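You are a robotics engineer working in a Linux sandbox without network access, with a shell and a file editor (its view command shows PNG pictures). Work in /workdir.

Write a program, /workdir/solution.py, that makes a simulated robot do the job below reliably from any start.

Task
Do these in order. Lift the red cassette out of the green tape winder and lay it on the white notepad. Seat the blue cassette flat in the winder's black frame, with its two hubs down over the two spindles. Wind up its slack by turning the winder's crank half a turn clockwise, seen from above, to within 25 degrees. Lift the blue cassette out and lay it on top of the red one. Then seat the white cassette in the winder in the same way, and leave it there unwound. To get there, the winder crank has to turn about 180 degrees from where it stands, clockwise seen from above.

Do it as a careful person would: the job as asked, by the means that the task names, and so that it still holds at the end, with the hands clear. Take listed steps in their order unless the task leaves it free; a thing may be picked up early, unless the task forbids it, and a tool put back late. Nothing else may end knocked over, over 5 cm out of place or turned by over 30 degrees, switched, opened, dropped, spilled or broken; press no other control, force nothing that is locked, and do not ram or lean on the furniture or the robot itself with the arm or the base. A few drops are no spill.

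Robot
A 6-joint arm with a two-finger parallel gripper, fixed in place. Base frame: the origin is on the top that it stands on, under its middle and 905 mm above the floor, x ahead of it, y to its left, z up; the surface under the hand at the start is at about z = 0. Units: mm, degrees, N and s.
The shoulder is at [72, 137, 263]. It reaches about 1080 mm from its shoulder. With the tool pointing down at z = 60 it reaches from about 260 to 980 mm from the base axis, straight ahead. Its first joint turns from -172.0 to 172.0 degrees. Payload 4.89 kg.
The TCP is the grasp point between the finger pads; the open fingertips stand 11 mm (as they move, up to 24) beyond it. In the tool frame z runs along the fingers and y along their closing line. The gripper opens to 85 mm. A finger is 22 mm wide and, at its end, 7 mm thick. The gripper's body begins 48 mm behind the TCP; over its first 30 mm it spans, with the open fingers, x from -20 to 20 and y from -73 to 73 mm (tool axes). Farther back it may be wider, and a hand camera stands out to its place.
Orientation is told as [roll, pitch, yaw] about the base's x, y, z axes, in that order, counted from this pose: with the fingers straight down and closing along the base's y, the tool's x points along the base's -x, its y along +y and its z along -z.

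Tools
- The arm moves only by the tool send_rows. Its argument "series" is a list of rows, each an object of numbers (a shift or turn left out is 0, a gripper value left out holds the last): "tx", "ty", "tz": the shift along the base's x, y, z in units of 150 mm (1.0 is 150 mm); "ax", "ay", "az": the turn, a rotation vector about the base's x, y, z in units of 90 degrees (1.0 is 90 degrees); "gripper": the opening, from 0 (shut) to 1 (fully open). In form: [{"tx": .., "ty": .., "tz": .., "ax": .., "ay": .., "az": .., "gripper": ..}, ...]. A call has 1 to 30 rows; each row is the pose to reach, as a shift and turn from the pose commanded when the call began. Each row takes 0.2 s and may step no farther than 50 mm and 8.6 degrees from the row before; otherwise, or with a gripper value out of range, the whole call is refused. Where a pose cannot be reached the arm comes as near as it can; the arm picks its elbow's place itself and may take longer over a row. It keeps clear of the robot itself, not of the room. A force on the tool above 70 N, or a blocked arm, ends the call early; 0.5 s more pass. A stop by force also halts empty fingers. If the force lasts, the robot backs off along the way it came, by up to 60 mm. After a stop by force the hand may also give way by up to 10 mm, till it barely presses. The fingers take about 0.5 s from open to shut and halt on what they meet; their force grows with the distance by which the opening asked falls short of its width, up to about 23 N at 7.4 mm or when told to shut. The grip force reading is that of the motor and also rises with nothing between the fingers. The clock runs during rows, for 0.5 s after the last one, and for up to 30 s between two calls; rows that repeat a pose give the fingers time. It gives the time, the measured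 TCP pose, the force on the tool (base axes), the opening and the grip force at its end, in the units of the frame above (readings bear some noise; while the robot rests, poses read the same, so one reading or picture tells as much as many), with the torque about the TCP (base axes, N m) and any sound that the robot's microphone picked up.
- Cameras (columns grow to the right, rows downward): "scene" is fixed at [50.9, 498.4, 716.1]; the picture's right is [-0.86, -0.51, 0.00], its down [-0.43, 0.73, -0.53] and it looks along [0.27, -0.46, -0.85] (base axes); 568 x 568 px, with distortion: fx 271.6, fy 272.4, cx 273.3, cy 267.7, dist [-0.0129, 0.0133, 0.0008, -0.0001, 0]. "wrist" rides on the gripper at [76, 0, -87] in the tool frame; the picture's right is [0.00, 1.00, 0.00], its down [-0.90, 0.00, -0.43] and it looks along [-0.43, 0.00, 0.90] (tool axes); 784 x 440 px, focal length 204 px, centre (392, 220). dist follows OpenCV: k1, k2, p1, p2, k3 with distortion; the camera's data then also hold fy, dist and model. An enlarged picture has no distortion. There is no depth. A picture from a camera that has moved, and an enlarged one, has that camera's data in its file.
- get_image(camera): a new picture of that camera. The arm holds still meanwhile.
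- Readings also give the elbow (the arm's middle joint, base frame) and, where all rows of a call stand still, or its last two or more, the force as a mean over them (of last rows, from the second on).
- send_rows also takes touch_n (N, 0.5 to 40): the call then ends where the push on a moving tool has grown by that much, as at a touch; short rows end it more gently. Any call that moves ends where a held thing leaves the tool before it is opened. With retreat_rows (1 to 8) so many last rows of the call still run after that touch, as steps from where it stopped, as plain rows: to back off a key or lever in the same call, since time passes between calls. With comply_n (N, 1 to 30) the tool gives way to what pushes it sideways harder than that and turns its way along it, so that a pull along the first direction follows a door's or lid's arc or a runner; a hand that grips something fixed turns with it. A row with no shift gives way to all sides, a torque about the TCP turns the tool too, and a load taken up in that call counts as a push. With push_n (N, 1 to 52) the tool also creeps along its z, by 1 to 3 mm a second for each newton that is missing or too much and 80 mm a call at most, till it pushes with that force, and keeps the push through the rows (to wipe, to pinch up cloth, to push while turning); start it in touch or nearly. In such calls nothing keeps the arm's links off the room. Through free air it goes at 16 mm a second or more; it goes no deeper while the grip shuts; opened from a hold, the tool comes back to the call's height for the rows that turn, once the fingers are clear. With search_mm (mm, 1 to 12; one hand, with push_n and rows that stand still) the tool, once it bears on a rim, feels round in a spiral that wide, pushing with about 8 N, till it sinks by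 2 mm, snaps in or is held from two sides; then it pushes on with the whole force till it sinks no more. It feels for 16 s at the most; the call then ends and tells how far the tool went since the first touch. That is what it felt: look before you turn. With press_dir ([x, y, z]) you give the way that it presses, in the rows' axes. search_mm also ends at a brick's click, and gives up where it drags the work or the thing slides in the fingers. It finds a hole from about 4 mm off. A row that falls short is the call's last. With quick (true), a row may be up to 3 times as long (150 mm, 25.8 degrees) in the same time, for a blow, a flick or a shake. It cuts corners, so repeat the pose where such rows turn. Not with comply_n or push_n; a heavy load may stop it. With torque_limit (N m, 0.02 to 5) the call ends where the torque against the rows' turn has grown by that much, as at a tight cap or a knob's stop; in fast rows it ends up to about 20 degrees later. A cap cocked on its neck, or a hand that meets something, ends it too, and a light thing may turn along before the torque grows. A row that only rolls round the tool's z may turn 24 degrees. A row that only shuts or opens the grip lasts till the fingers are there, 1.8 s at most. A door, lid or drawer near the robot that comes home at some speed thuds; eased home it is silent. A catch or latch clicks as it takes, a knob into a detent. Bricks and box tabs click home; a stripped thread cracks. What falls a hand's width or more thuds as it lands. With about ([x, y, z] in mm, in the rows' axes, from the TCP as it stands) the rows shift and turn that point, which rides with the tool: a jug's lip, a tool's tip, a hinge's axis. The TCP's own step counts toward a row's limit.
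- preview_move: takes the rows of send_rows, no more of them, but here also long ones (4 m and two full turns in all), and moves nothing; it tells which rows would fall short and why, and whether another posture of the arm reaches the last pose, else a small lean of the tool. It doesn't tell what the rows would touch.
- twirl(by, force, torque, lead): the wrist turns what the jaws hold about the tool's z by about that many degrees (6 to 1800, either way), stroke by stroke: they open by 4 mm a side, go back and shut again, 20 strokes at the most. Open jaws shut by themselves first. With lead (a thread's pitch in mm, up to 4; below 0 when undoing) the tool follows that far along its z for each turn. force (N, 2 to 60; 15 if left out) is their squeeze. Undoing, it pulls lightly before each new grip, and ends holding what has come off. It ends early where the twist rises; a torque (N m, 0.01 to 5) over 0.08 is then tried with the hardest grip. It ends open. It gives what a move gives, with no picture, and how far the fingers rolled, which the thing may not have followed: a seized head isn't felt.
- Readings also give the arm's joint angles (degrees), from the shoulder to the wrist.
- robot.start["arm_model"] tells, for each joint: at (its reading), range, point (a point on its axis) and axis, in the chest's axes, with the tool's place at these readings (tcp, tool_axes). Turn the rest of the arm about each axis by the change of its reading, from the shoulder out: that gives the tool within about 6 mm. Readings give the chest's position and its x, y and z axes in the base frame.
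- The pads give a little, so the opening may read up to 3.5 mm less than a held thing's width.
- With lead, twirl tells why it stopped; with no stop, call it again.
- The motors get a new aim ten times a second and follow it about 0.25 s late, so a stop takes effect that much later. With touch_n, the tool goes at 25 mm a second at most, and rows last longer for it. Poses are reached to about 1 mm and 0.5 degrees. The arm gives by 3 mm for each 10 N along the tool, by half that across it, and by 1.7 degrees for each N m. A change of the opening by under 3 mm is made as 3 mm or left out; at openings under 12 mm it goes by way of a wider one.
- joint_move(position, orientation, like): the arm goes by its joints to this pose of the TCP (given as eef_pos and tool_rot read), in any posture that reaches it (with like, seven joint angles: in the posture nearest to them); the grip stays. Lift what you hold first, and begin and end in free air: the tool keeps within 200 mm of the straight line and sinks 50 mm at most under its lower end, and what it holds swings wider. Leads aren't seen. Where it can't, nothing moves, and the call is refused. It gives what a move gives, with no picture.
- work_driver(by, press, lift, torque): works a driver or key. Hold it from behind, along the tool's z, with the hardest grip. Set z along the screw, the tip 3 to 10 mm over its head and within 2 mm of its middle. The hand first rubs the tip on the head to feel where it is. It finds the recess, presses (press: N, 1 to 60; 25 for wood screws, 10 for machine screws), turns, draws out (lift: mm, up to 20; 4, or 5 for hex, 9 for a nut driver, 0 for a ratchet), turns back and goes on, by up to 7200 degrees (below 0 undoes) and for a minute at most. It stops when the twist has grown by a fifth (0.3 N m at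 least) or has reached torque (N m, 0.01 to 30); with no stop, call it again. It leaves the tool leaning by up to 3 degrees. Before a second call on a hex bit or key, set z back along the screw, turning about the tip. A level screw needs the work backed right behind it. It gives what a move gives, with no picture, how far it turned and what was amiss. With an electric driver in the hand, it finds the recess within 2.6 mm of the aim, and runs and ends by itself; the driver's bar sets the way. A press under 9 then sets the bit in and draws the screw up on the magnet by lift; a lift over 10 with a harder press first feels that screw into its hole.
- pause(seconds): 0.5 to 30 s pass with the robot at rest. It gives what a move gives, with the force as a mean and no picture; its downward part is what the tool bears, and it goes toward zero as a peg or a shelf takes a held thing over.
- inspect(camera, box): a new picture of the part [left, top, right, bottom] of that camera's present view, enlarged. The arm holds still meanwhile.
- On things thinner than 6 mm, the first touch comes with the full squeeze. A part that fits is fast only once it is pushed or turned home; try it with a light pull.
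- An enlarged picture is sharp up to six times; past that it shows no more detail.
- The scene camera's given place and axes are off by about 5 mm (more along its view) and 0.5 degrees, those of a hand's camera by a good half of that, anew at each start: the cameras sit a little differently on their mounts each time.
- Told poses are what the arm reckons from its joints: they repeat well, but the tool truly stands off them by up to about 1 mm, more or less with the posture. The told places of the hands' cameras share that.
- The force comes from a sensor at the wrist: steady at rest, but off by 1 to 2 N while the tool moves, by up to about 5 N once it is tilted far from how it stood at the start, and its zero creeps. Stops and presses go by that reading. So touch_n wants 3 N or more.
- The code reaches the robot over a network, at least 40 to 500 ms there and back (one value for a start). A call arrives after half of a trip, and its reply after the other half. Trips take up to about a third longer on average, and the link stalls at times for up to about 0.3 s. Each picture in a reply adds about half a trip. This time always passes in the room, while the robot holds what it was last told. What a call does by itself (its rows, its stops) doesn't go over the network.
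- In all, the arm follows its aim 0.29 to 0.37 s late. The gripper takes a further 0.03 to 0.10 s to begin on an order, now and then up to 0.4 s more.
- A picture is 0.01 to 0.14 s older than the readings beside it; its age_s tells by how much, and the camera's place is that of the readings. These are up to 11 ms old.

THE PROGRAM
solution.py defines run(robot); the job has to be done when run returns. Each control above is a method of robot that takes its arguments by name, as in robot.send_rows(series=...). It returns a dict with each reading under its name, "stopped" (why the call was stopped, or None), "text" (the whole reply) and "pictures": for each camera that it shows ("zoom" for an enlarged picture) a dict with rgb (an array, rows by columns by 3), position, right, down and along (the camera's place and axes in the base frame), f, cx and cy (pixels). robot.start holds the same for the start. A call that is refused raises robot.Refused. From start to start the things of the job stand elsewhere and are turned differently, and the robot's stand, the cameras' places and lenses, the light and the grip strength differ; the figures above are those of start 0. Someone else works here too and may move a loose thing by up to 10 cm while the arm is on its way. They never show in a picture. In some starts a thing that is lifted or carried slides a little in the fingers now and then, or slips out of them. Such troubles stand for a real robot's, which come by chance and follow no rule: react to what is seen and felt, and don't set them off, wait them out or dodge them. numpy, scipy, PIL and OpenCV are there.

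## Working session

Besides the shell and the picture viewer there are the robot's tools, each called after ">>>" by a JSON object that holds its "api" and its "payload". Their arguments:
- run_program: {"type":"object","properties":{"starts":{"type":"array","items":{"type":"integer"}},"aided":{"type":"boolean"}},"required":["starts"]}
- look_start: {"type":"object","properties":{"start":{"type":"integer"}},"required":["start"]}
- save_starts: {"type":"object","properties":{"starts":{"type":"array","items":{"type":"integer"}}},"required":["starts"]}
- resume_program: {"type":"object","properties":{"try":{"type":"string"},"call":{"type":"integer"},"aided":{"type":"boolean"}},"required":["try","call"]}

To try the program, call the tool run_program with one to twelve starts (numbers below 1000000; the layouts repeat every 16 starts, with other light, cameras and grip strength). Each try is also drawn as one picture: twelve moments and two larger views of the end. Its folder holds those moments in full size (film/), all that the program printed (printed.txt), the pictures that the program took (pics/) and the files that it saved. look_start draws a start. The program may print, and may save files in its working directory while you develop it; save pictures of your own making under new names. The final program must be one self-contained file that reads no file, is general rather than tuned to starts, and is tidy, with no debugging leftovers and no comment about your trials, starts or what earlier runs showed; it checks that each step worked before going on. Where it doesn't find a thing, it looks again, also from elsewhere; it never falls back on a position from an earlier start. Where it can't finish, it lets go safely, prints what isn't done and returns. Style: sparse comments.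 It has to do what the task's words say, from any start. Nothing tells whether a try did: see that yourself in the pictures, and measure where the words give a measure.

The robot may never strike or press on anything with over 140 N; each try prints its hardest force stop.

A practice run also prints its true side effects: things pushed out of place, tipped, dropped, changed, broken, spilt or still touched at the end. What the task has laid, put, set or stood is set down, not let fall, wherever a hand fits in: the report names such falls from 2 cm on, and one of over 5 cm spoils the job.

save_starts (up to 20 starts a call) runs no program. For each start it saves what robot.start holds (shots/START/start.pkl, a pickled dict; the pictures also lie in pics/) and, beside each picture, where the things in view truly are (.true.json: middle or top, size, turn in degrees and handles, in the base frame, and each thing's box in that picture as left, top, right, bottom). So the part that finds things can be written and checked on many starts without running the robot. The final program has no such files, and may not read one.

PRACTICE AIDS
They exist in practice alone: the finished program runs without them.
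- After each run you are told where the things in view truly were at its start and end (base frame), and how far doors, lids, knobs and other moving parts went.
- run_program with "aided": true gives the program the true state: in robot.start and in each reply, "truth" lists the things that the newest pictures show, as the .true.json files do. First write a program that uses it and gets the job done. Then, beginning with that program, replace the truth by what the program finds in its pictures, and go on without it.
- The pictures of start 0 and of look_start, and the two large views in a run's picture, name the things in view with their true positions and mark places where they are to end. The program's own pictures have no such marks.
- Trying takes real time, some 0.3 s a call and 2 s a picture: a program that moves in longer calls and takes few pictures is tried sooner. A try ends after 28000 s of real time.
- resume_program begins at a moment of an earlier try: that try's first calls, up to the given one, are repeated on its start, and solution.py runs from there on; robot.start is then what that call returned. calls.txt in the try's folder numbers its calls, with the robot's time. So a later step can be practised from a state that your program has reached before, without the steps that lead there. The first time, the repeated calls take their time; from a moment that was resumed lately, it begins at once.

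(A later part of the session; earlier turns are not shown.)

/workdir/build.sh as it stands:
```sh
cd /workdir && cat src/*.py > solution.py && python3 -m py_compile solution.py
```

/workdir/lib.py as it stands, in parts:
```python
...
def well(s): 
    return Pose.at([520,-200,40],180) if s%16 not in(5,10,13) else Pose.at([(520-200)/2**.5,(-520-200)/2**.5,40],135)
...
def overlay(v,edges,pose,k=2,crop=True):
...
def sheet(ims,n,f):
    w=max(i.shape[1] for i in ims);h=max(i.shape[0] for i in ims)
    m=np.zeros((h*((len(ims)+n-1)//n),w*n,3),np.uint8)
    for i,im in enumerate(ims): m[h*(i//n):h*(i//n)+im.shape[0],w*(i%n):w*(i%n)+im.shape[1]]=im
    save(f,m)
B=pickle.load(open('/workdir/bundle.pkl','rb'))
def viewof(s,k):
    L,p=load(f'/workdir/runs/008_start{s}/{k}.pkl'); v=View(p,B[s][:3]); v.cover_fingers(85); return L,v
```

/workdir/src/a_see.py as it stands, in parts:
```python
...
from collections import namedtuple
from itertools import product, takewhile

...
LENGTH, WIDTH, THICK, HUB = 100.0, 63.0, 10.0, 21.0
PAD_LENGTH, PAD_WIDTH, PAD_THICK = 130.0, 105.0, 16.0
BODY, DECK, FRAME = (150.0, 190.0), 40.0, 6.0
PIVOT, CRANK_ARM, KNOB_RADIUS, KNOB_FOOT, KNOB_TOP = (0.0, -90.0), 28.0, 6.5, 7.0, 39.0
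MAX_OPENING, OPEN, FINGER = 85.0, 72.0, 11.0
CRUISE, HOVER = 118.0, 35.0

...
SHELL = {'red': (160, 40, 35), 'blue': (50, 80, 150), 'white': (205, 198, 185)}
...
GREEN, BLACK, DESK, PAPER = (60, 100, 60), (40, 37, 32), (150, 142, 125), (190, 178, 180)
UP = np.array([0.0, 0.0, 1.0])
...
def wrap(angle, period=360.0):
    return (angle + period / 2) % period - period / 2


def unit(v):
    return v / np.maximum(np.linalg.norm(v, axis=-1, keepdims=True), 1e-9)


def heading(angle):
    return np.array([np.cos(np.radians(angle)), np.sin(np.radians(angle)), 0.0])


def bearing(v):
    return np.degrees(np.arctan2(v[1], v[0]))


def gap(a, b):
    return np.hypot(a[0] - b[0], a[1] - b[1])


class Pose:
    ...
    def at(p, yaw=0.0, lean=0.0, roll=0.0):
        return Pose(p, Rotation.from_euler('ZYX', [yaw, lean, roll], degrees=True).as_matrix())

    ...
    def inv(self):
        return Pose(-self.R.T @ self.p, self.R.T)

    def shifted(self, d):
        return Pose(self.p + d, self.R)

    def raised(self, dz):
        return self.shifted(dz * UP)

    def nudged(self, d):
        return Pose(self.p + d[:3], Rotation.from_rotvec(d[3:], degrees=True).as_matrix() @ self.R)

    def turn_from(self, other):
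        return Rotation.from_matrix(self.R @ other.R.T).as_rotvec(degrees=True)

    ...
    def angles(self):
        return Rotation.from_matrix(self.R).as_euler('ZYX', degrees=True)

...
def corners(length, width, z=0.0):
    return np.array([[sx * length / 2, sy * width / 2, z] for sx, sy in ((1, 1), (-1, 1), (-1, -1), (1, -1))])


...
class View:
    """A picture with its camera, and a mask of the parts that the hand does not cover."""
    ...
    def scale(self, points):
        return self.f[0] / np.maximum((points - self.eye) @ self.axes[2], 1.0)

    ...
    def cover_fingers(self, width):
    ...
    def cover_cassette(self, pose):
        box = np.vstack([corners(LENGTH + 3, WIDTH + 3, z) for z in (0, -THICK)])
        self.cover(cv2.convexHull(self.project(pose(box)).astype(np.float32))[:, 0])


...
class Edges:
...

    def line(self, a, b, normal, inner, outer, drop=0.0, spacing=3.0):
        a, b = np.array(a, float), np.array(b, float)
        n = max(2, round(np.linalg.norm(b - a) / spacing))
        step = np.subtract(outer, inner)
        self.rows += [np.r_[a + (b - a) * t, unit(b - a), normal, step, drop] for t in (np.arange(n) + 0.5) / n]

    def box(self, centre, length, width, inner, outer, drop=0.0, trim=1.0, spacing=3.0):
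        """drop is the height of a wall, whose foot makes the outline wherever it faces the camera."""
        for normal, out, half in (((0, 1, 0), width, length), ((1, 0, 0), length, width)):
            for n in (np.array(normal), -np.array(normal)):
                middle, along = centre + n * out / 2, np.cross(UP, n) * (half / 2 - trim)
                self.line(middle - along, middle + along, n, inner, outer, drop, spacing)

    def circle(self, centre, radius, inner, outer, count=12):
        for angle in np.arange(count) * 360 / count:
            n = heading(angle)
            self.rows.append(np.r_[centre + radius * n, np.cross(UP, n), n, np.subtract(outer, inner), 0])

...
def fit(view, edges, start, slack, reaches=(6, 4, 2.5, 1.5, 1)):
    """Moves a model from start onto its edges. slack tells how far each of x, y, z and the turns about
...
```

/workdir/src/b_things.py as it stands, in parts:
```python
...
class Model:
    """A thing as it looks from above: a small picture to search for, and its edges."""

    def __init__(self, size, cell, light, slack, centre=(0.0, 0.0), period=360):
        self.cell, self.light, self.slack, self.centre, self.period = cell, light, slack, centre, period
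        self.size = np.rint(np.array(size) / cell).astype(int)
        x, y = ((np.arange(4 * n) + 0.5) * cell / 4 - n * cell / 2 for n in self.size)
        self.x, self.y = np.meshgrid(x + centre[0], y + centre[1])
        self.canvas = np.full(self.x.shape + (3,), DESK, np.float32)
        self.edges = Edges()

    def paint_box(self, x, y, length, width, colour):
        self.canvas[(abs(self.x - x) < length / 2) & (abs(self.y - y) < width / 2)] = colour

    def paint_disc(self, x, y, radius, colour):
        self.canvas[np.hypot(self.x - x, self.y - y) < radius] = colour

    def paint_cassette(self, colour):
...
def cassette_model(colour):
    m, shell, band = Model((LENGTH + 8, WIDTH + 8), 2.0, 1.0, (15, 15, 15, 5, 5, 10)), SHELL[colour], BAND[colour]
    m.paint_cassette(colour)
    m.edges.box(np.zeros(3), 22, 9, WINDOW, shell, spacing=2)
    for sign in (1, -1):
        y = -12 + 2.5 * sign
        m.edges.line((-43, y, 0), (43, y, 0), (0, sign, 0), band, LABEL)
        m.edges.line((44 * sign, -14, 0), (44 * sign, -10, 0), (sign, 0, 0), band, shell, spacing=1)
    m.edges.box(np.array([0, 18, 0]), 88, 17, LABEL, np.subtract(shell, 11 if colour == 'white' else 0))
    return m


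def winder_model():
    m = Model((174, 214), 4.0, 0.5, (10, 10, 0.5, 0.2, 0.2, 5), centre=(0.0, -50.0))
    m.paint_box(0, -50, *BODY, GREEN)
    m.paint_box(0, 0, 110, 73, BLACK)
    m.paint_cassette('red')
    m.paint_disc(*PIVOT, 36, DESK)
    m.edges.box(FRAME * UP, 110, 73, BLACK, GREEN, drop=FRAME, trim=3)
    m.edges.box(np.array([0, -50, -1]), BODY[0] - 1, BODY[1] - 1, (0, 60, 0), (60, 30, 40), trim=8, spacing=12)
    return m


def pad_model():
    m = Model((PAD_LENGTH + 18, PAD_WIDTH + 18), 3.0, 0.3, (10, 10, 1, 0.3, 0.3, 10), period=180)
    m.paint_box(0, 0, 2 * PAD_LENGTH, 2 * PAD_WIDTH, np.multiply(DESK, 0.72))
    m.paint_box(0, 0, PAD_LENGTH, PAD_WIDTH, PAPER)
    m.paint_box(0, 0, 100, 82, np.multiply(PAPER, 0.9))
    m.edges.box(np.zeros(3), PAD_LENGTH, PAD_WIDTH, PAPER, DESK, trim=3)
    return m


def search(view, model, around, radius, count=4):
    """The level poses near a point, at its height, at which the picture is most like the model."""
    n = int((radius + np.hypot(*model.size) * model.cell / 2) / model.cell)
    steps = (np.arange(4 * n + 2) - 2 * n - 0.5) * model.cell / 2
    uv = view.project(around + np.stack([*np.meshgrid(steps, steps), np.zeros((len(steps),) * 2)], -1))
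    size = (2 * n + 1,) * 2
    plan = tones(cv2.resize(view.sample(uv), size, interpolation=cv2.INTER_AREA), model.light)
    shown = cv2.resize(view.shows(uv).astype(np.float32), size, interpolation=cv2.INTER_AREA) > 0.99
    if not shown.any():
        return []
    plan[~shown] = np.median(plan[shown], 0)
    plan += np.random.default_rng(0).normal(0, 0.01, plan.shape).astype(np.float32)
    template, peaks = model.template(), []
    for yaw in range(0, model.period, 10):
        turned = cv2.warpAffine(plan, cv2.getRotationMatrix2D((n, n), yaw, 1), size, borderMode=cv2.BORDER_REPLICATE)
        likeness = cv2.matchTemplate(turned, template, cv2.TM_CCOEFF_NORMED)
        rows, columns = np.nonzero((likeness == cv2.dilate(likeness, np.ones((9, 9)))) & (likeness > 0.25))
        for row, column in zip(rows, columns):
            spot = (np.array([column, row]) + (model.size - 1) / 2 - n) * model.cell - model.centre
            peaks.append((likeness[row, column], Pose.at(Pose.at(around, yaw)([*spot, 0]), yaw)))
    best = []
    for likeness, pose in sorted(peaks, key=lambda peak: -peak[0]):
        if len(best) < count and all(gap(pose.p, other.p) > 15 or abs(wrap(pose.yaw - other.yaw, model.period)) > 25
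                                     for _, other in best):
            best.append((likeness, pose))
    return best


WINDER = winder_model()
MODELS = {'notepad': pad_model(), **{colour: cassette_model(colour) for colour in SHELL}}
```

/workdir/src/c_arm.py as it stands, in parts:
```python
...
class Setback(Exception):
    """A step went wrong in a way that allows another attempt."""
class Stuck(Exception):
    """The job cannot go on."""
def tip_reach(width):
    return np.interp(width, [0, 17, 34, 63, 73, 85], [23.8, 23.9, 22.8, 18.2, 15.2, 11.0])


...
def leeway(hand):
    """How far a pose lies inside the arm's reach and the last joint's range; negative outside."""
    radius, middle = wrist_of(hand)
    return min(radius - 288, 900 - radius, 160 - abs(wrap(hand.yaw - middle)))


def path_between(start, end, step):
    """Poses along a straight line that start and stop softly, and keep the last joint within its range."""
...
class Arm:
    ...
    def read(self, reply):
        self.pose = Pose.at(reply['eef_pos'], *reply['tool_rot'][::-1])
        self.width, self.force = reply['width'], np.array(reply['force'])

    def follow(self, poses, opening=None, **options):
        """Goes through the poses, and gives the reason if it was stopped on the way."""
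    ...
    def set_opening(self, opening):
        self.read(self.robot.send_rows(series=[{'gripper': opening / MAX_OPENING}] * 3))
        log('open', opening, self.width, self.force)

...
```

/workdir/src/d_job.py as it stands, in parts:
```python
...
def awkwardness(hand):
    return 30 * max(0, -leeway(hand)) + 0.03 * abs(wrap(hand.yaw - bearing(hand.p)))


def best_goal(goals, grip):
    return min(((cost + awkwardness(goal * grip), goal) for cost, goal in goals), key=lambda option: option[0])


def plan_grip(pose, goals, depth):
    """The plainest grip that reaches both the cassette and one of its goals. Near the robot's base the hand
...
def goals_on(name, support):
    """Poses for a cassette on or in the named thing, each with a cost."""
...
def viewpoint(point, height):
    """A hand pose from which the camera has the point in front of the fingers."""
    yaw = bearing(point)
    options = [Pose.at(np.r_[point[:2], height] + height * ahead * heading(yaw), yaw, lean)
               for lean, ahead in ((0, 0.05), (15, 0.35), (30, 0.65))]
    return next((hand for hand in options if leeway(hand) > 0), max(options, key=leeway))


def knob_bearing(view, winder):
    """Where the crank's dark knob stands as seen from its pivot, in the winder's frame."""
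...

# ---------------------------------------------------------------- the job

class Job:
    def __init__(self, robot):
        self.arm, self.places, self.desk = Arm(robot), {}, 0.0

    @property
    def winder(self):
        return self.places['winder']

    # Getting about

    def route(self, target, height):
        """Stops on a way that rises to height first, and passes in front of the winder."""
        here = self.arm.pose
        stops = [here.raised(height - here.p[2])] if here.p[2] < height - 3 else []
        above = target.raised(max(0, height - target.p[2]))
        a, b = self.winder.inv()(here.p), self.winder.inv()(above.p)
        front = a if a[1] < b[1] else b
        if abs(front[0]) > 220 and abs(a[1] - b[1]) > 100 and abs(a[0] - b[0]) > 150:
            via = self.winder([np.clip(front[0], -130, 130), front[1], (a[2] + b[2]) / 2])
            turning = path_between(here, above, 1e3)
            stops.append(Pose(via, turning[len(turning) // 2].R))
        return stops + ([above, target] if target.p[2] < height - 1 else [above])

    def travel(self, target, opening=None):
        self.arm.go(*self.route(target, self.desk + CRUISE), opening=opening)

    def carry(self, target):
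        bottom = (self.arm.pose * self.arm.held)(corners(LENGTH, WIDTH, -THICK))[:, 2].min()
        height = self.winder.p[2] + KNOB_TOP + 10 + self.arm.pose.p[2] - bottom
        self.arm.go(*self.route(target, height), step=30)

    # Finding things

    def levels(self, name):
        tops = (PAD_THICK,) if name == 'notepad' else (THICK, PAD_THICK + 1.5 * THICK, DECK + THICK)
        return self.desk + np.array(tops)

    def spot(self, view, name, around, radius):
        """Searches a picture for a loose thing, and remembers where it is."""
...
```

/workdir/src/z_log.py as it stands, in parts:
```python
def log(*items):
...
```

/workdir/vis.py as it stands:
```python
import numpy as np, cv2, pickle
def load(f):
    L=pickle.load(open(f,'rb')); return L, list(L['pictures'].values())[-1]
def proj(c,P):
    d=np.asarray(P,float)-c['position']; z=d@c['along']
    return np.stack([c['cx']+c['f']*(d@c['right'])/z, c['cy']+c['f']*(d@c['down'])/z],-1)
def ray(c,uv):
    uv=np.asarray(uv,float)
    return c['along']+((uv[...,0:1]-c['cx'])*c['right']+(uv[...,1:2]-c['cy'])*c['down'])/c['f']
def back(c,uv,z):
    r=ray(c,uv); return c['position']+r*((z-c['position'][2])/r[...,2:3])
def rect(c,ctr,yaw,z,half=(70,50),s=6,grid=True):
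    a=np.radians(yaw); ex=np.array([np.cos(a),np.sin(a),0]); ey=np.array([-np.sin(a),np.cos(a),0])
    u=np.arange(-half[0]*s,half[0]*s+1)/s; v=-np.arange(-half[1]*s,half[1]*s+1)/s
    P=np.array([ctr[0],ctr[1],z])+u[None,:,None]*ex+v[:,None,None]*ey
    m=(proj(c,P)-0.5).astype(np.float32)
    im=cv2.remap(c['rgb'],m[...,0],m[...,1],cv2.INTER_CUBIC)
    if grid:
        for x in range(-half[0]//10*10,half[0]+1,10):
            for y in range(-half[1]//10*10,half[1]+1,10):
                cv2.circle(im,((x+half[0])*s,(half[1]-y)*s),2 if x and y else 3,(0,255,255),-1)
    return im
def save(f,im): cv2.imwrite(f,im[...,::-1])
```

```bash
cd /workdir && python3 - <<'E'
s=open('src/a_see.py').read()
old=s[s.index("    def box(self"):s.index("    def circle")]
new='''    def box(self, centre, length, width, inner, outer, drop=0.0, trim=1.0, spacing=3.0, hollow=False):
        """drop is the height of a wall, whose foot makes the outline wherever it faces the camera."""
        for normal, out, half in (((0, 1, 0), width, length), ((1, 0, 0), length, width)):
            for n in (np.array(normal), -np.array(normal)):
                middle, along = centre + n * out / 2, np.cross(UP, n) * (half / 2 - trim)
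                self.line(middle - along, middle + along, -n if hollow else n, inner, outer, drop, spacing)

'''
s=s.replace(old,new).replace("radius, inner, outer, count=12","radius, inner, outer, count=36").replace("(150.0, 190.0), 40.0","(147.0, 187.0), 40.0")
open('src/a_see.py','w').write(s)
s=open('src/b_things.py').read()
old=s[s.index("def winder_model"):s.index("def pad_model")]
new='''def winder_model(colour):
    m = Model((174, 214), 4.0, 0.5, centre=(0.0, -50.0))
    m.paint_box(0, -50, *BODY, GREEN)
    m.paint_box(0, 0, 111, 74, BLACK)
    m.paint_disc(*PIVOT, DISC, DESK)
    m.edges.box(FRAME * UP, 111, 74, BLACK, GREEN, drop=FRAME, trim=3)
    m.edges.box(np.array([0, -50, -1]), *BODY, (0, 60, 0), (60, 30, 40), drop=35, trim=8, spacing=10)
    m.edges.circle(np.r_[PIVOT, KNOB_FOOT], DISC, DESK, GREEN)
    if colour:
        m.paint_cassette(colour)
    else:
        m.paint_box(0, 0, 103, 66, GREEN)
        m.edges.box(FRAME * UP, 103.4, 66.4, BLACK, GREEN, drop=FRAME, trim=3, hollow=True)
    return m


'''
s=s.replace(old,new)
s=s.replace("light, slack, centre","light, centre").replace("self.light, self.slack, self.centre","self.light, self.centre").replace("2.0, 1.0, (15, 15, 15, 5, 5, 10))","2.0, 1.0)").replace("3.0, 0.3, (10, 10, 1, 0.3, 0.3, 10),","3.0, 0.3,")
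s=s.replace("WINDER = winder_model()\n","WINDERS = {colour: winder_model(colour) for colour in (None, *SHELL)}\n")
s=s.replace("def search(",'''def fit_level(view, model, start):
    return fit(view, model.edges, start, (10, 10, 0.7, 0.3, 0.3, 10), (6, 4, 2.5, 1.5, 1))


def fit_free(view, model, start):
    """Fits a thing that may lie higher or lower than expected, or tilted."""
    level = fit(view, model.edges, start, (10, 10, 1, 0.5, 0.5, 10), (5, 3, 2)).pose
    result = fit(view, model.edges, level, (10, 10, 8, 5, 5, 5), (3, 2, 1.5, 1))
    if result.score < 0.92:
        result = max(result, fit(view, model.edges, start, (15, 15, 15, 10, 10, 10), (8, 6, 4, 2.5, 1.5, 1)),
                     key=lambda option: option.score)
    return result


def search(''')
open('src/b_things.py','w').write(s)
s=open('src/a_see.py').read()
s=s.replace("PIVOT, CRANK_ARM, KNOB_RADIUS, KNOB_FOOT, KNOB_TOP = (0.0, -90.0), 28.0, 6.5, 7.0, 39.0","PIVOT, DISC, CRANK_ARM = (0.0, -90.0), 35.2, 28.0\nKNOB_RADIUS, KNOB_FOOT, KNOB_TOP = 6.5, 7.0, 39.0")
open('src/a_see.py','w').write(s)
E
cat > t8.py <<'E'
from lib import *
for k in('wind','red0','red90','red25'):
    r=[]
    for s in S:
        L,v=viewof(s,k)
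        W=well(s); R=fit(v,MODELS['red'].edges,W.raised(10),(10,10,3,.01,.01,5)).pose.raised(-10)
        F=fit_level(v,WINDERS['red'],R.nudged(np.array([2,-3,0,0,0,2])))
        d=R.inv()*F.pose; r.append(np.r_[F.score,d.p,d.yaw])
    print(k,np.mean(r,0).round(2),np.std(r,0).round(2),np.min(r,0)[0])
for k in 'cdghi':
    L,p=load(f'runs/004_start0/{k}.pkl'); v=View(p,B[0][:3]); v.cover_fingers(85 if k>'f' else 63); W=well(0)
    if k<'f':
        H=fit_free(v,MODELS['red'],Pose.at([520,-200,117 if k=='d' else 76],180)); print(H.score,H.pose.p); v.cover_cassette(H.pose)
    F=fit_level(v,WINDERS[None],W.nudged(np.array([2,-3,0,0,0,2]))); d=W.inv()*F.pose
    print(k,'%.2f %.2f'%(F.score,F.seen),d.p.round(1),d.angles.round(1))
    if k=='d': a=overlay(v,WINDERS[None].edges,F.pose,1,False)
    if k=='g': b=overlay(v,WINDERS[None].edges,F.pose,1,False)
sheet([a,b],2,'tmp/a.png')
E
python3 t8.py
```

```text
wind [ 0.85 -0.57  0.76 -2.27  0.07] [0.04 0.2  0.38 1.33 0.09] 0.7939698492462312
red0 [ 0.83 -0.96  0.02 -0.38  0.05] [0.05 0.4  0.05 0.19 0.1 ] 0.7239583333333334
red90 [ 0.91 -0.1   0.36 -0.03  0.07] [0.08 0.06 0.57 0.17 0.17] 0.7077922077922078
red25 [ 0.85 -0.28  0.11 -0.18 -0.  ] [0.02 0.09 0.1  0.25 0.06] 0.8131868131868132
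1.0 [ 519.78856398 -199.86786868   75.66491991]
c 0.67 0.27 [-0.8 -0.1 -0.2] [ 0.4 -0.   0.1]
1.0 [ 519.51885974 -199.64388262  112.50659584]
d 0.69 0.34 [-0.8  0.1 -0.3] [ 0.4 -0.1  0. ]
g 0.74 0.97 [0.  0.6 0. ] [ 0. -0.  0.]
h 0.63 0.88 [ 0.5  1.7 -0.7] [ 0.2  0.1 -0.4]
i 0.77 0.92 [ 0.1 -0.1  0.4] [0.2 0.2 0.1]
```

View /workdir/tmp/a.png

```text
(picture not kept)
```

```bash
cd /workdir && python3 - <<'E'
s=open('src/a_see.py').read()
s=s.replace(", spacing=3.0, hollow=False):",", spacing=3.0):").replace("-n if hollow else n","n")
open('src/a_see.py','w').write(s)
s=open('src/b_things.py').read()
s=s.replace("        m.edges.box(FRAME * UP, 103.4, 66.4, BLACK, GREEN, drop=FRAME, trim=3, hollow=True)\n","")
open('src/b_things.py','w').write(s)
E
cat src/b_things.py | sed -n 38,100p; cat src/c_arm.py | sed -n 38,110p
```

```text
    def template(self):
        return tones(cv2.GaussianBlur(cv2.resize(self.canvas, tuple(self.size), interpolation=cv2.INTER_AREA),
                                      (0, 0), 0.6), self.light)


def cassette_model(colour):
    m, shell, band = Model((LENGTH + 8, WIDTH + 8), 2.0, 1.0), SHELL[colour], BAND[colour]
    m.paint_cassette(colour)
    m.edges.box(np.zeros(3), 22, 9, WINDOW, shell, spacing=2)
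    for sign in (1, -1):
        y = -12 + 2.5 * sign
        m.edges.line((-43, y, 0), (43, y, 0), (0, sign, 0), band, LABEL)
        m.edges.line((44 * sign, -14, 0), (44 * sign, -10, 0), (sign, 0, 0), band, shell, spacing=1)
    m.edges.box(np.array([0, 18, 0]), 88, 17, LABEL, np.subtract(shell, 11 if colour == 'white' else 0))
    return m


def winder_model(colour):
    m = Model((174, 214), 4.0, 0.5, centre=(0.0, -50.0))
    m.paint_box(0, -50, *BODY, GREEN)
    m.paint_box(0, 0, 111, 74, BLACK)
    m.paint_disc(*PIVOT, DISC, DESK)
    m.edges.box(FRAME * UP, 111, 74, BLACK, GREEN, drop=FRAME, trim=3)
    m.edges.box(np.array([0, -50, -1]), *BODY, (0, 60, 0), (60, 30, 40), drop=35, trim=8, spacing=10)
    m.edges.circle(np.r_[PIVOT, KNOB_FOOT], DISC, DESK, GREEN)
    if colour:
        m.paint_cassette(colour)
    else:
        m.paint_box(0, 0, 103, 66, GREEN)
    return m


def pad_model():
    m = Model((PAD_LENGTH + 18, PAD_WIDTH + 18), 3.0, 0.3, period=180)
    m.paint_box(0, 0, 2 * PAD_LENGTH, 2 * PAD_WIDTH, np.multiply(DESK, 0.72))
    m.paint_box(0, 0, PAD_LENGTH, PAD_WIDTH, PAPER)
    m.paint_box(0, 0, 100, 82, np.multiply(PAPER, 0.9))
    m.edges.box(np.zeros(3), PAD_LENGTH, PAD_WIDTH, PAPER, DESK, trim=3)
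    return m


def fit_level(view, model, start):
    return fit(view, model.edges, start, (10, 10, 0.7, 0.3, 0.3, 10), (6, 4, 2.5, 1.5, 1))


def fit_free(view, model, start):
    """Fits a thing that may lie higher or lower than expected, or tilted."""
    level = fit(view, model.edges, start, (10, 10, 1, 0.5, 0.5, 10), (5, 3, 2)).pose
    result = fit(view, model.edges, level, (10, 10, 8, 5, 5, 5), (3, 2, 1.5, 1))
    if result.score < 0.92:
        result = max(result, fit(view, model.edges, start, (15, 15, 15, 10, 10, 10), (8, 6, 4, 2.5, 1.5, 1)),
                     key=lambda option: option.score)
    return result


def search(view, model, around, radius, count=4):
    """The level poses near a point, at its height, at which the picture is most like the model."""
    n = int((radius + np.hypot(*model.size) * model.cell / 2) / model.cell)
    steps = (np.arange(4 * n + 2) - 2 * n - 0.5) * model.cell / 2
    uv = view.project(around + np.stack([*np.meshgrid(steps, steps), np.zeros((len(steps),) * 2)], -1))
    size = (2 * n + 1,) * 2
    plan = tones(cv2.resize(view.sample(uv), size, interpolation=cv2.INTER_AREA), model.light)
    t = np.arange(1, count + 1) / count
    return [Pose.at(start.p + s * (end.p - start.p), *(a + s * (b - a))) for s in t * t * (3 - 2 * t)]


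class Arm:
    def __init__(self, robot):
        self.robot, self.mount, self.held = robot, np.zeros(3), None
        self.read(robot.start)
        self.first_view, self.first_pose = View(robot.start['pictures']['wrist']), self.pose

    def read(self, reply):
        self.pose = Pose.at(reply['eef_pos'], *reply['tool_rot'][::-1])
        self.width, self.force = reply['width'], np.array(reply['force'])

    def follow(self, poses, opening=None, **options):
        """Goes through the poses, and gives the reason if it was stopped on the way."""
        poses = list(poses) + [poses[-1]]
        while poses:
            rows = []
            while poses and len(rows) < 30 and (not rows or np.linalg.norm(poses[0].turn_from(self.pose)) < 165):
                pose = poses.pop(0)
                values = np.r_[(pose.p - self.pose.p) / 150, pose.turn_from(self.pose) / 90]
                rows.append(dict(zip(('tx', 'ty', 'tz', 'ax', 'ay', 'az'), values.tolist())))
                if opening is not None:
                    rows[-1]['gripper'] = opening / MAX_OPENING
            reply = self.robot.send_rows(series=rows + rows[-1:] * (len(rows) < 30 and bool(poses)), **options)
            self.read(reply)
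            log('rows', len(rows), reply['eef_pos'], reply['tool_rot'], reply['force'], reply['width'], reply['stopped'], reply['clock'])
            if self.held and self.width < WIDTH - 8:
                self.held = None
                raise Setback('it slipped out of the fingers')
            if reply['stopped']:
                return reply['stopped']
            if np.linalg.norm(pose.p - self.pose.p) > 25 or np.linalg.norm(pose.turn_from(self.pose)) > 6:
                return 'out of reach'

    def go(self, *stops, opening=None, step=40):
        poses = [self.pose]
        for stop in stops:
            poses += path_between(poses[-1], stop, step)
        stopped = self.follow(poses[1:], opening)
        if stopped:
            raise Setback(f'the arm was stopped ({stopped})')

    def feel(self, target, push=4.0, step=2.0):
        """Creeps towards a pose, and tells whether something was met."""
        count = max(1, int(np.ceil(np.linalg.norm(target.p - self.pose.p) / step)))
        poses = [target.shifted((self.pose.p - target.p) * k / count) for k in range(count - 1, -1, -1)]
        return self.follow(poses, touch_n=push) is not None

    def set_opening(self, opening):
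        self.read(self.robot.send_rows(series=[{'gripper': opening / MAX_OPENING}] * 3))
        log('open', opening, self.width, self.force)

    def look(self, points=None):
        """A picture from the wrist camera, enlarged on the points if any are given."""
        if points is None:
            picture = self.robot.get_image(camera='wrist')['pictures']['wrist']
        else:
            uv = self.first_view.project((self.first_pose * self.pose.inv())(points))
            size = self.first_view.free.shape[::-1]
            low = np.clip(uv.min(0) - 12, 0, np.subtract(size, 100))
            high = np.clip(uv.max(0) + 12, low + 100, size)
            picture = self.robot.inspect(camera='wrist', box=np.r_[low, high].astype(int).tolist())['pictures']['zoom']
        view = View(picture, self.mount)
        view.cover_fingers(self.width)
        return view

    def overview(self):
        return View(self.robot.get_image(camera='scene')['pictures']['scene'])
```

```bash
cd /workdir && python3 - <<'E'
s=open('src/c_arm.py').read()
old=s[s.index("    def follow"):s.index("    def set_opening")]
new='''    def follow(self, poses, opening=None, **options):
        """Goes through the poses, and gives the reason if it was stopped on the way."""
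        poses = list(poses) + [poses[-1]]
        while poses:
            if np.linalg.norm(poses[0].p - self.pose.p) > 48 or np.linalg.norm(poses[0].turn_from(self.pose)) > 8.3:
                poses[:1] = path_between(self.pose, poses[0], 30)
            rows = []
            while poses and len(rows) < 30 and np.linalg.norm(poses[0].turn_from(self.pose)) < 165:
                pose = poses.pop(0)
                values = np.r_[(pose.p - self.pose.p) / 150, pose.turn_from(self.pose) / 90]
                rows.append(dict(zip(('tx', 'ty', 'tz', 'ax', 'ay', 'az'), values.tolist())))
                if opening is not None:
                    rows[-1]['gripper'] = opening / MAX_OPENING
            reply = self.robot.send_rows(series=rows, **options)
            self.read(reply)
            log('rows', len(rows), self.pose, reply['force'], reply['width'], (reply['stopped'] or '')[:75], reply['clock'])
            if self.held and self.width < WIDTH - 8:
                self.held = None
                raise Setback('it slipped out of the fingers')
            if reply['stopped']:
                return reply['stopped']
            if np.linalg.norm(pose.p - self.pose.p) > 25 or np.linalg.norm(pose.turn_from(self.pose)) > 6:
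                return 'out of reach'

    def go(self, *stops, opening=None, step=40):
        poses = [self.pose]
        for stop in stops:
            poses += path_between(poses[-1], stop, step)
        stopped = self.follow(poses[1:], opening)
        if stopped:
            raise Setback(f'the arm was stopped ({stopped})')

    def feel(self, target, push=4.0, step=2.0):
        """Creeps towards a pose, and tells whether something was met."""
        count = max(1, int(np.ceil(np.linalg.norm(target.p - self.pose.p) / step)))
        poses = [target.shifted((self.pose.p - target.p) * k / count) for k in range(count - 1, -1, -1)]
        return self.follow(poses, touch_n=push) is not None

    def lower(self, target, step=40):
        """Goes over a pose, then gently straight down to it."""
        self.go(target.raised(max(0, self.pose.p[2] - target.p[2])), step=step)
        if self.feel(target, push=6, step=5):
            raise Setback('something was in the way')

'''
s=s.replace(old,new)
open('src/c_arm.py','w').write(s)

s=open('src/d_job.py').read()
head=s[:s.index("# ---------------------------------------------------------------- the job")]
body='''# ---------------------------------------------------------------- the job

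class Job:
    def __init__(self, robot):
        self.arm, self.places, self.desk = Arm(robot), {}, 0.0
        self.in_winder, self.carried, self.origin = 'red', None, None

    @property
    def winder(self):
        return self.places['winder']

    # Getting about

    def travel(self, target, opening=None):
        """Rises above the crank, and goes to a pose by a way that passes in front of the winder."""
        arm, here = self.arm, self.arm.pose
        height = self.desk + CRUISE
        if arm.held:
            bottom = (here * arm.held)(corners(LENGTH, WIDTH, -THICK))[:, 2].min()
            height = self.winder.p[2] + KNOB_TOP + 10 + here.p[2] - bottom
        start, end = here.raised(max(0, height - here.p[2])), target.raised(max(0, height - target.p[2]))
        stops = [start, end] if here.p[2] < height - 3 else [end]
        a, b = self.winder.inv()([start.p, end.p])
        front = a if a[1] < b[1] else b
        if abs(front[0]) > 220 and abs(a[1] - b[1]) > 100 and abs(a[0] - b[0]) > 150:
            way = path_between(start, end, 10)
            via = self.winder([np.clip(front[0], -130, 130), front[1], (a[2] + b[2]) / 2])
            stops.insert(-1, Pose(via, way[len(way) // 2].R))
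        arm.go(*stops, opening=opening, step=30 if arm.held else 40)

    def back_off(self):
        arm = self.arm
        with suppress(Setback):
            if not arm.held and arm.width > 5:
                arm.set_opening(min(MAX_OPENING, arm.width + 9))
            arm.go(arm.pose.raised(max(10, self.desk + CRUISE - 20 - arm.pose.p[2])), step=15)

    def persist(self, what, step, tries):
        for _ in range(tries):
            try:
                return step()
            except Setback as setback:
                print(f'{what}: {setback}')
                self.back_off()
        raise Stuck(f'{what}: too many setbacks')

    # Finding things

    def look(self, points=None):
        view = self.arm.look(points)
        if self.arm.held:
            view.cover_cassette(self.arm.pose * self.arm.held)
        return view

    def spot(self, view, name, around, radius):
        """Searches a picture for a thing, and remembers where it is."""
        if name == 'winder':
            return self.spot_winder(view, around, radius)
        model, matches = MODELS[name], []
        for top in (PAD_THICK,) if name == 'notepad' else (THICK, PAD_THICK + 1.5 * THICK, DECK + THICK):
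            matches += search(view, model, np.r_[around[:2], self.desk + top], radius)
        for likeness, pose in sorted(matches, key=lambda match: -match[0])[:6]:
            result = (fit_level if name == 'notepad' else fit_free)(view, model, pose)
            if likeness + result.score > 1.0: log('spot', name, float(likeness), result)
            if likeness + result.score > 1.36 and result.seen > 0.55:
                self.places[name] = self.levelled(view, name, result.pose)
                return True
        log('no', name)
        return False

    def spot_winder(self, view, around, radius):
        model = WINDERS[self.in_winder]
        result = fit_level(view, model, self.winder)
        if result.score < 0.6:
            for _, pose in search(view, model, np.r_[around[:2], self.winder.p[2] + 4], radius + 100, count=1):
                result = fit_level(view, model, pose.raised(-4))
        log('winder', result, self.winder.inv() * result.pose)
        if result.score < 0.6 or result.seen < 0.2:
            return False
        if gap(result.pose.p, self.winder.p) > 2.2 or abs(wrap(result.pose.yaw - self.winder.yaw)) > 1.5:
            self.places['winder'] = Pose.at([*result.pose.p[:2], self.winder.p[2]], result.pose.yaw)
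        return True

    def levelled(self, view, name, pose):
        """Takes a thing as lying flat on a known surface if it does so as far as the picture can tell."""
        tops = self.desk + np.array([PAD_THICK] if name == 'notepad' else
                                    [THICK, PAD_THICK + THICK, PAD_THICK + 2 * THICK, DECK + THICK])
        top, pixel = tops[np.argmin(abs(tops - pose.p[2]))], 1 / view.scale(pose.p)
        if pose.tilt > 1.5 + 4 * pixel or abs(top - pose.p[2]) > 1.2 + 3 * pixel:
            return pose
        ray = pose.p - view.eye
        return Pose.at(view.eye + ray * (top - view.eye[2]) / ray[2], pose.yaw)

    def check(self, name):
        """Looks closely at where a thing was seen last."""
        pose = self.places[name]
        outline = corners(160, 200) - [0, 50, 0] if name == 'winder' else corners(170, 150)
        return self.spot(self.look(pose(outline)), name, pose.p, 40)

    def find(self, name):
        """Looks for a thing from one place after another, starting where it was seen last."""
        spots = [self.winder([x, y, 0]) for x, y in ((200, -200), (-120, -200), (0, -50), (-60, -330), (230, -80))]
        spots.sort(key=lambda spot: gap(spot, self.arm.pose.p))
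        if name in self.places:
            spots.insert(0, self.places[name].p)
        if self.spot(self.look(), name, self.arm.pose.p, 320):
            return
        for height, spot in product((230, 170), spots):
            self.travel(viewpoint(spot, self.desk + height))
            if self.spot(self.look(), name, spot, 320):
                return
        raise Stuck(f'the {NAMES[name]} is nowhere to be seen')

    def find_winder(self):
        arm, start = self.arm, self.arm.pose
        for turn, lean, rise in ((0, 0, 0), (0, 20, 40), (-60, 0, 40), (60, 0, 40), (0, -15, 40), (-120, 0, 40)):
            if rise:
                arm.go(Pose.at(start.p + rise * UP, start.yaw + turn, lean))
            for look in (arm.look, arm.overview):
                for likeness, pose in search(look(), WINDERS['red'], np.r_[start.p[:2], DECK + 4], 700, count=1):
                    if likeness > 0.58:
                        self.places.update(winder=pose.raised(-4), red=pose.raised(THICK - 4))
                        return
        raise Stuck('the winder is nowhere to be seen')

    def calibrate(self):
        """Finds the camera's true place on the hand, and the winder's, from the red cassette: by looking
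        at it from three sides and by feeling its top."""
        arm = self.arm
        yaw = nearest_turn(self.winder.yaw, bearing(self.winder.p))
        arm.go(Pose.at(self.winder([0, -20, 130]), yaw))
        if not self.check('red'):
            self.find('red')
        red, sightings = self.places['red'], []
        yaw = nearest_turn(red.yaw, yaw)
        back = max((180, -180), key=lambda turn: leeway(Pose.at(red.p, yaw + turn / 2)))
        for turn in (back, back / 2, 0):
            arm.go(Pose.at(red.p + 58 * UP, yaw + turn))
            view = arm.look(red(corners(LENGTH + 20, WIDTH + 20)))
            result = fit(view, MODELS['red'].edges, red, (10, 10, 10, 1, 1, 5), (12, 8, 6, 4, 2.5, 1.5, 1))
            if result.score < 0.8:
                if not self.spot(view, 'red', red.p, 40):
                    raise Setback('the red cassette could not be measured')
                result = fit_free(view, MODELS['red'], self.places['red'])
            sightings.append((result.pose, view.axes))
        above = Pose.at(red.p + (tip_reach(34) + 14) * UP, yaw)
        arm.go(above, opening=34, step=15)
        if not arm.feel(above.raised(-28)):
            raise Setback('the red cassette could not be felt')
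        top = arm.pose.p[2] - tip_reach(arm.width)
        arm.go(above.raised(15))
        A = np.vstack([np.c_[-axes.T, np.eye(3)[:, :2]] for _, axes in sightings])
        b = np.concatenate([pose.p - top * UP for pose, _ in sightings])
        solution = np.linalg.lstsq(A, b, rcond=None)[0]
        if np.abs(A @ solution - b).max() > 1.5:
            raise Setback('the views of the red cassette disagree')
        arm.mount = arm.mount + solution[:3]
        red = Pose.at([*solution[3:], top], bearing(sum(heading(pose.yaw) for pose, _ in sightings)))
        self.places.update(red=red, winder=red.raised(-THICK))
        self.desk = top - THICK - DECK
        log('calibrated', solution, top, red.yaw, (A @ solution - b))

    def prepare(self):
        arm = self.arm
        self.find_winder()
        arm.go(Pose(self.winder([0, -140, arm.pose.p[2] - DECK]), arm.pose.R))
        for name in ('notepad', 'blue', 'white'):
            self.find(name)
        self.persist('measuring the winder', self.calibrate, 3)

    # Moving cassettes

    def see_held(self):
        """Measures how the cassette sits in the fingers."""
        arm, model = self.arm, MODELS[self.carried]
        expected = arm.pose * arm.held
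        view = arm.look(expected(corners(LENGTH + 30, WIDTH + 10)))
        result = fit_free(view, model, expected)
        log('held', result, arm.pose.inv() * result.pose)
        if result.score < 0.75:
            raise Setback('it could not be made out in the fingers')
        arm.held = arm.pose.inv() * result.pose

    def pick(self, colour, onto):
        arm = self.arm
        for _ in range(4):
            if colour not in self.places:
                self.find(colour)
            pose = self.places[colour]
            depth = 4.5 if gap(pose.p, self.winder.p) < 15 else 5.5
            grip = plan_grip(pose, goals_on(onto, self.places[onto]), depth)
            self.travel((pose * grip).raised(50), OPEN)
            if not self.check(colour):
                self.find(colour)
            elif gap(pose.p, self.places[colour].p) < 12 and abs(wrap(pose.yaw - self.places[colour].yaw)) < 10:
                break
        else:
            raise Setback('it does not stay in one place')
        hand = self.places[colour] * grip
        arm.lower(hand)
        arm.set_opening(0)
        if abs(arm.width - WIDTH) > 3.5:
            raise Setback('the fingers did not close on it')
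        arm.held, self.carried, self.origin = grip.inv(), colour, self.places.pop(colour)
        if self.in_winder == colour:
            self.in_winder = None
        arm.go(hand.raised(15), step=6)
        self.see_held()

    def aim_at(self, onto):
        """Brings the held cassette near its support, looks at both, and gives the pose to lay it in."""
        arm = self.arm
        for _ in range(4):
            support = self.places[onto]
            hand = best_goal(goals_on(onto, support), arm.held.inv())[1] * arm.held.inv()
            if onto != 'winder':
                sides = [hand.shifted(50 * heading(hand.yaw) + 95 * heading(hand.yaw + turn)) for turn in (90, -90)]
                hand = min(sides, key=lambda side: gap(side.p, arm.pose.p) + awkwardness(side.raised(60)))
            self.travel(hand)
            self.see_held()
            if not self.check(onto):
                self.find(onto)
            elif gap(support.p, self.places[onto].p) < 30:
                return best_goal(goals_on(onto, self.places[onto]), arm.held.inv())[1]
        raise Setback(f'the {NAMES[onto]} does not stay in one place')

    def lay(self, onto):
        arm = self.arm
        goal = self.aim_at(onto)
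        arm.lower((goal * arm.held.inv()).raised(13), step=25)
        self.see_held()
        hand = goal * arm.held.inv()
        arm.go(hand.raised(11))
        if not arm.feel(hand.raised(-3.5)):
            raise Setback('nothing was felt under it')
        self.see_held()
        log('resting', goal.inv() * arm.pose * arm.held)
        if (arm.pose * arm.held)(corners(LENGTH, WIDTH))[:, 2].max() > goal.p[2] + 4.8:
            raise Setback('it caught on something')
        self.places[self.carried] = goal
        self.let_go()

    def let_go(self):
        arm = self.arm
        arm.held = None
        arm.set_opening(OPEN)
        arm.go(arm.pose.raised(12), arm.pose.raised(58), step=12)

    def lies_on(self, colour, onto):
        offset = self.places[onto].raised(THICK).inv() * self.places[colour]
        log('lies', colour, offset)
        play = {'winder': 4.5, 'red': 8, 'notepad': 28}[onto]
        return gap(offset.p, (0, 0)) < play and abs(offset.p[2]) < 2 and offset.tilt < 2.5

    def transfer(self, colour, onto):
        def attempt():
            if not self.arm.held:
                self.pick(colour, onto)
            self.lay(onto)
            if not self.check(colour) or not self.lies_on(colour, onto):
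                raise Setback('it does not lie as it should')

        self.persist(NAMES[colour], attempt, 8)
        if onto == 'winder':
            self.in_winder = colour

    # The crank

    def see_knob(self):
        for ahead, height in ((45, 100), (70, 130), (10, 130)):
            pivot, yaw = self.winder([*PIVOT, 0]), nearest_turn(self.winder.yaw, self.arm.pose.yaw)
            self.travel(Pose.at(pivot + ahead * heading(yaw) + height * UP, yaw), 40)
            view = self.look(self.winder(corners(160, 200) - [0, 50, 0]))
            if not self.spot(view, 'winder', self.winder.p, 40):
                self.find('winder')
            elif (angle := knob_bearing(view, self.winder)) is not None:
                log('knob', angle)
                return angle
        raise Stuck('the knob of the crank is nowhere to be seen')

    def turn_crank(self, angle, turn):
        """Takes the knob at angle and leads it round, as far as the wrist allows."""
        arm = self.arm

        def hand_at(at, side):
            place = np.r_[PIVOT, KNOB_FOOT + 11 + tip_reach(2 * KNOB_RADIUS)] + CRANK_ARM * heading(at)
            return self.winder * Pose.at(place, at + side)

        steps = np.linspace(0, turn, int(abs(turn) / 5) + 2)
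        sweep = max((list(takewhile(lambda hand: leeway(hand) > 0, (hand_at(angle + step, side) for step in steps)))
                     for side in (0, 180)), key=len)
        self.travel(sweep[0], 40)
        arm.lower(sweep[0])
        arm.set_opening(0)
        if abs(arm.width - 2 * KNOB_RADIUS) > 4:
            raise Setback('the fingers did not close on the knob')
        arm.follow(sweep)
        arm.set_opening(40)
        arm.go(arm.pose.raised(35), step=15)

    def wind(self):
        goal = self.see_knob() - 180

        def attempt():
            for _ in range(4):
                angle = self.see_knob()
                rest = wrap(goal - angle + 90) - 90
                if abs(rest) < 8:
                    return
                self.turn_crank(angle, rest)
            raise Setback('it does not follow the hand')

        self.persist('crank', attempt, 3)

    def withdraw(self):
        """Puts back what is still held, and takes the hand clear."""
        arm = self.arm
        with suppress(Setback):
            if arm.held:
                hand = self.origin * arm.held.inv()
                self.travel(hand)
                arm.feel(hand.raised(-5), step=4)
                self.let_go()
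        with suppress(Setback):
            arm.go(arm.pose.raised(max(0, self.desk + 200 - arm.pose.p[2])))


def run(robot):
    job = Job(robot)
    steps = [('find the things', job.prepare),
             ('lay the red cassette on the notepad', lambda: job.transfer('red', 'notepad')),
             ('seat the blue cassette', lambda: job.transfer('blue', 'winder')),
             ('wind the blue cassette', job.wind),
             ('lay the blue cassette on the red one', lambda: job.transfer('blue', 'red')),
             ('seat the white cassette', lambda: job.transfer('white', 'winder'))]
    for index, (_, step) in enumerate(steps):
        try:
            step()
        except (Stuck, Setback, robot.Refused) as trouble:
            print(f'Stopped, {trouble}. Not done: ' + '; '.join(words for words, _ in steps[index:]) + '.')
            break
    else:
        print('All steps are done.')
    job.withdraw()
'''
open('src/d_job.py','w').write(head+body)
s=open('src/a_see.py').read()
s=s.replace("from itertools","from contextlib import suppress\nfrom itertools")
s=s.replace("CRUISE, HOVER = 118.0, 35.0","CRUISE = 118.0")
s=s.replace("def unit(v):",'''def nearest_turn(yaw, other):
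    """yaw or its opposite, whichever is nearer to other."""
    return other + wrap(yaw - other, 180)


def unit(v):''')
s=s.replace("\nUP = ","NAMES = {'winder': 'winder', 'notepad': 'notepad', **{colour: f'{colour} cassette' for colour in SHELL}}\n\nUP = ")
open('src/a_see.py','w').write(s)
E
sh build.sh
```

```text
(no output)
```

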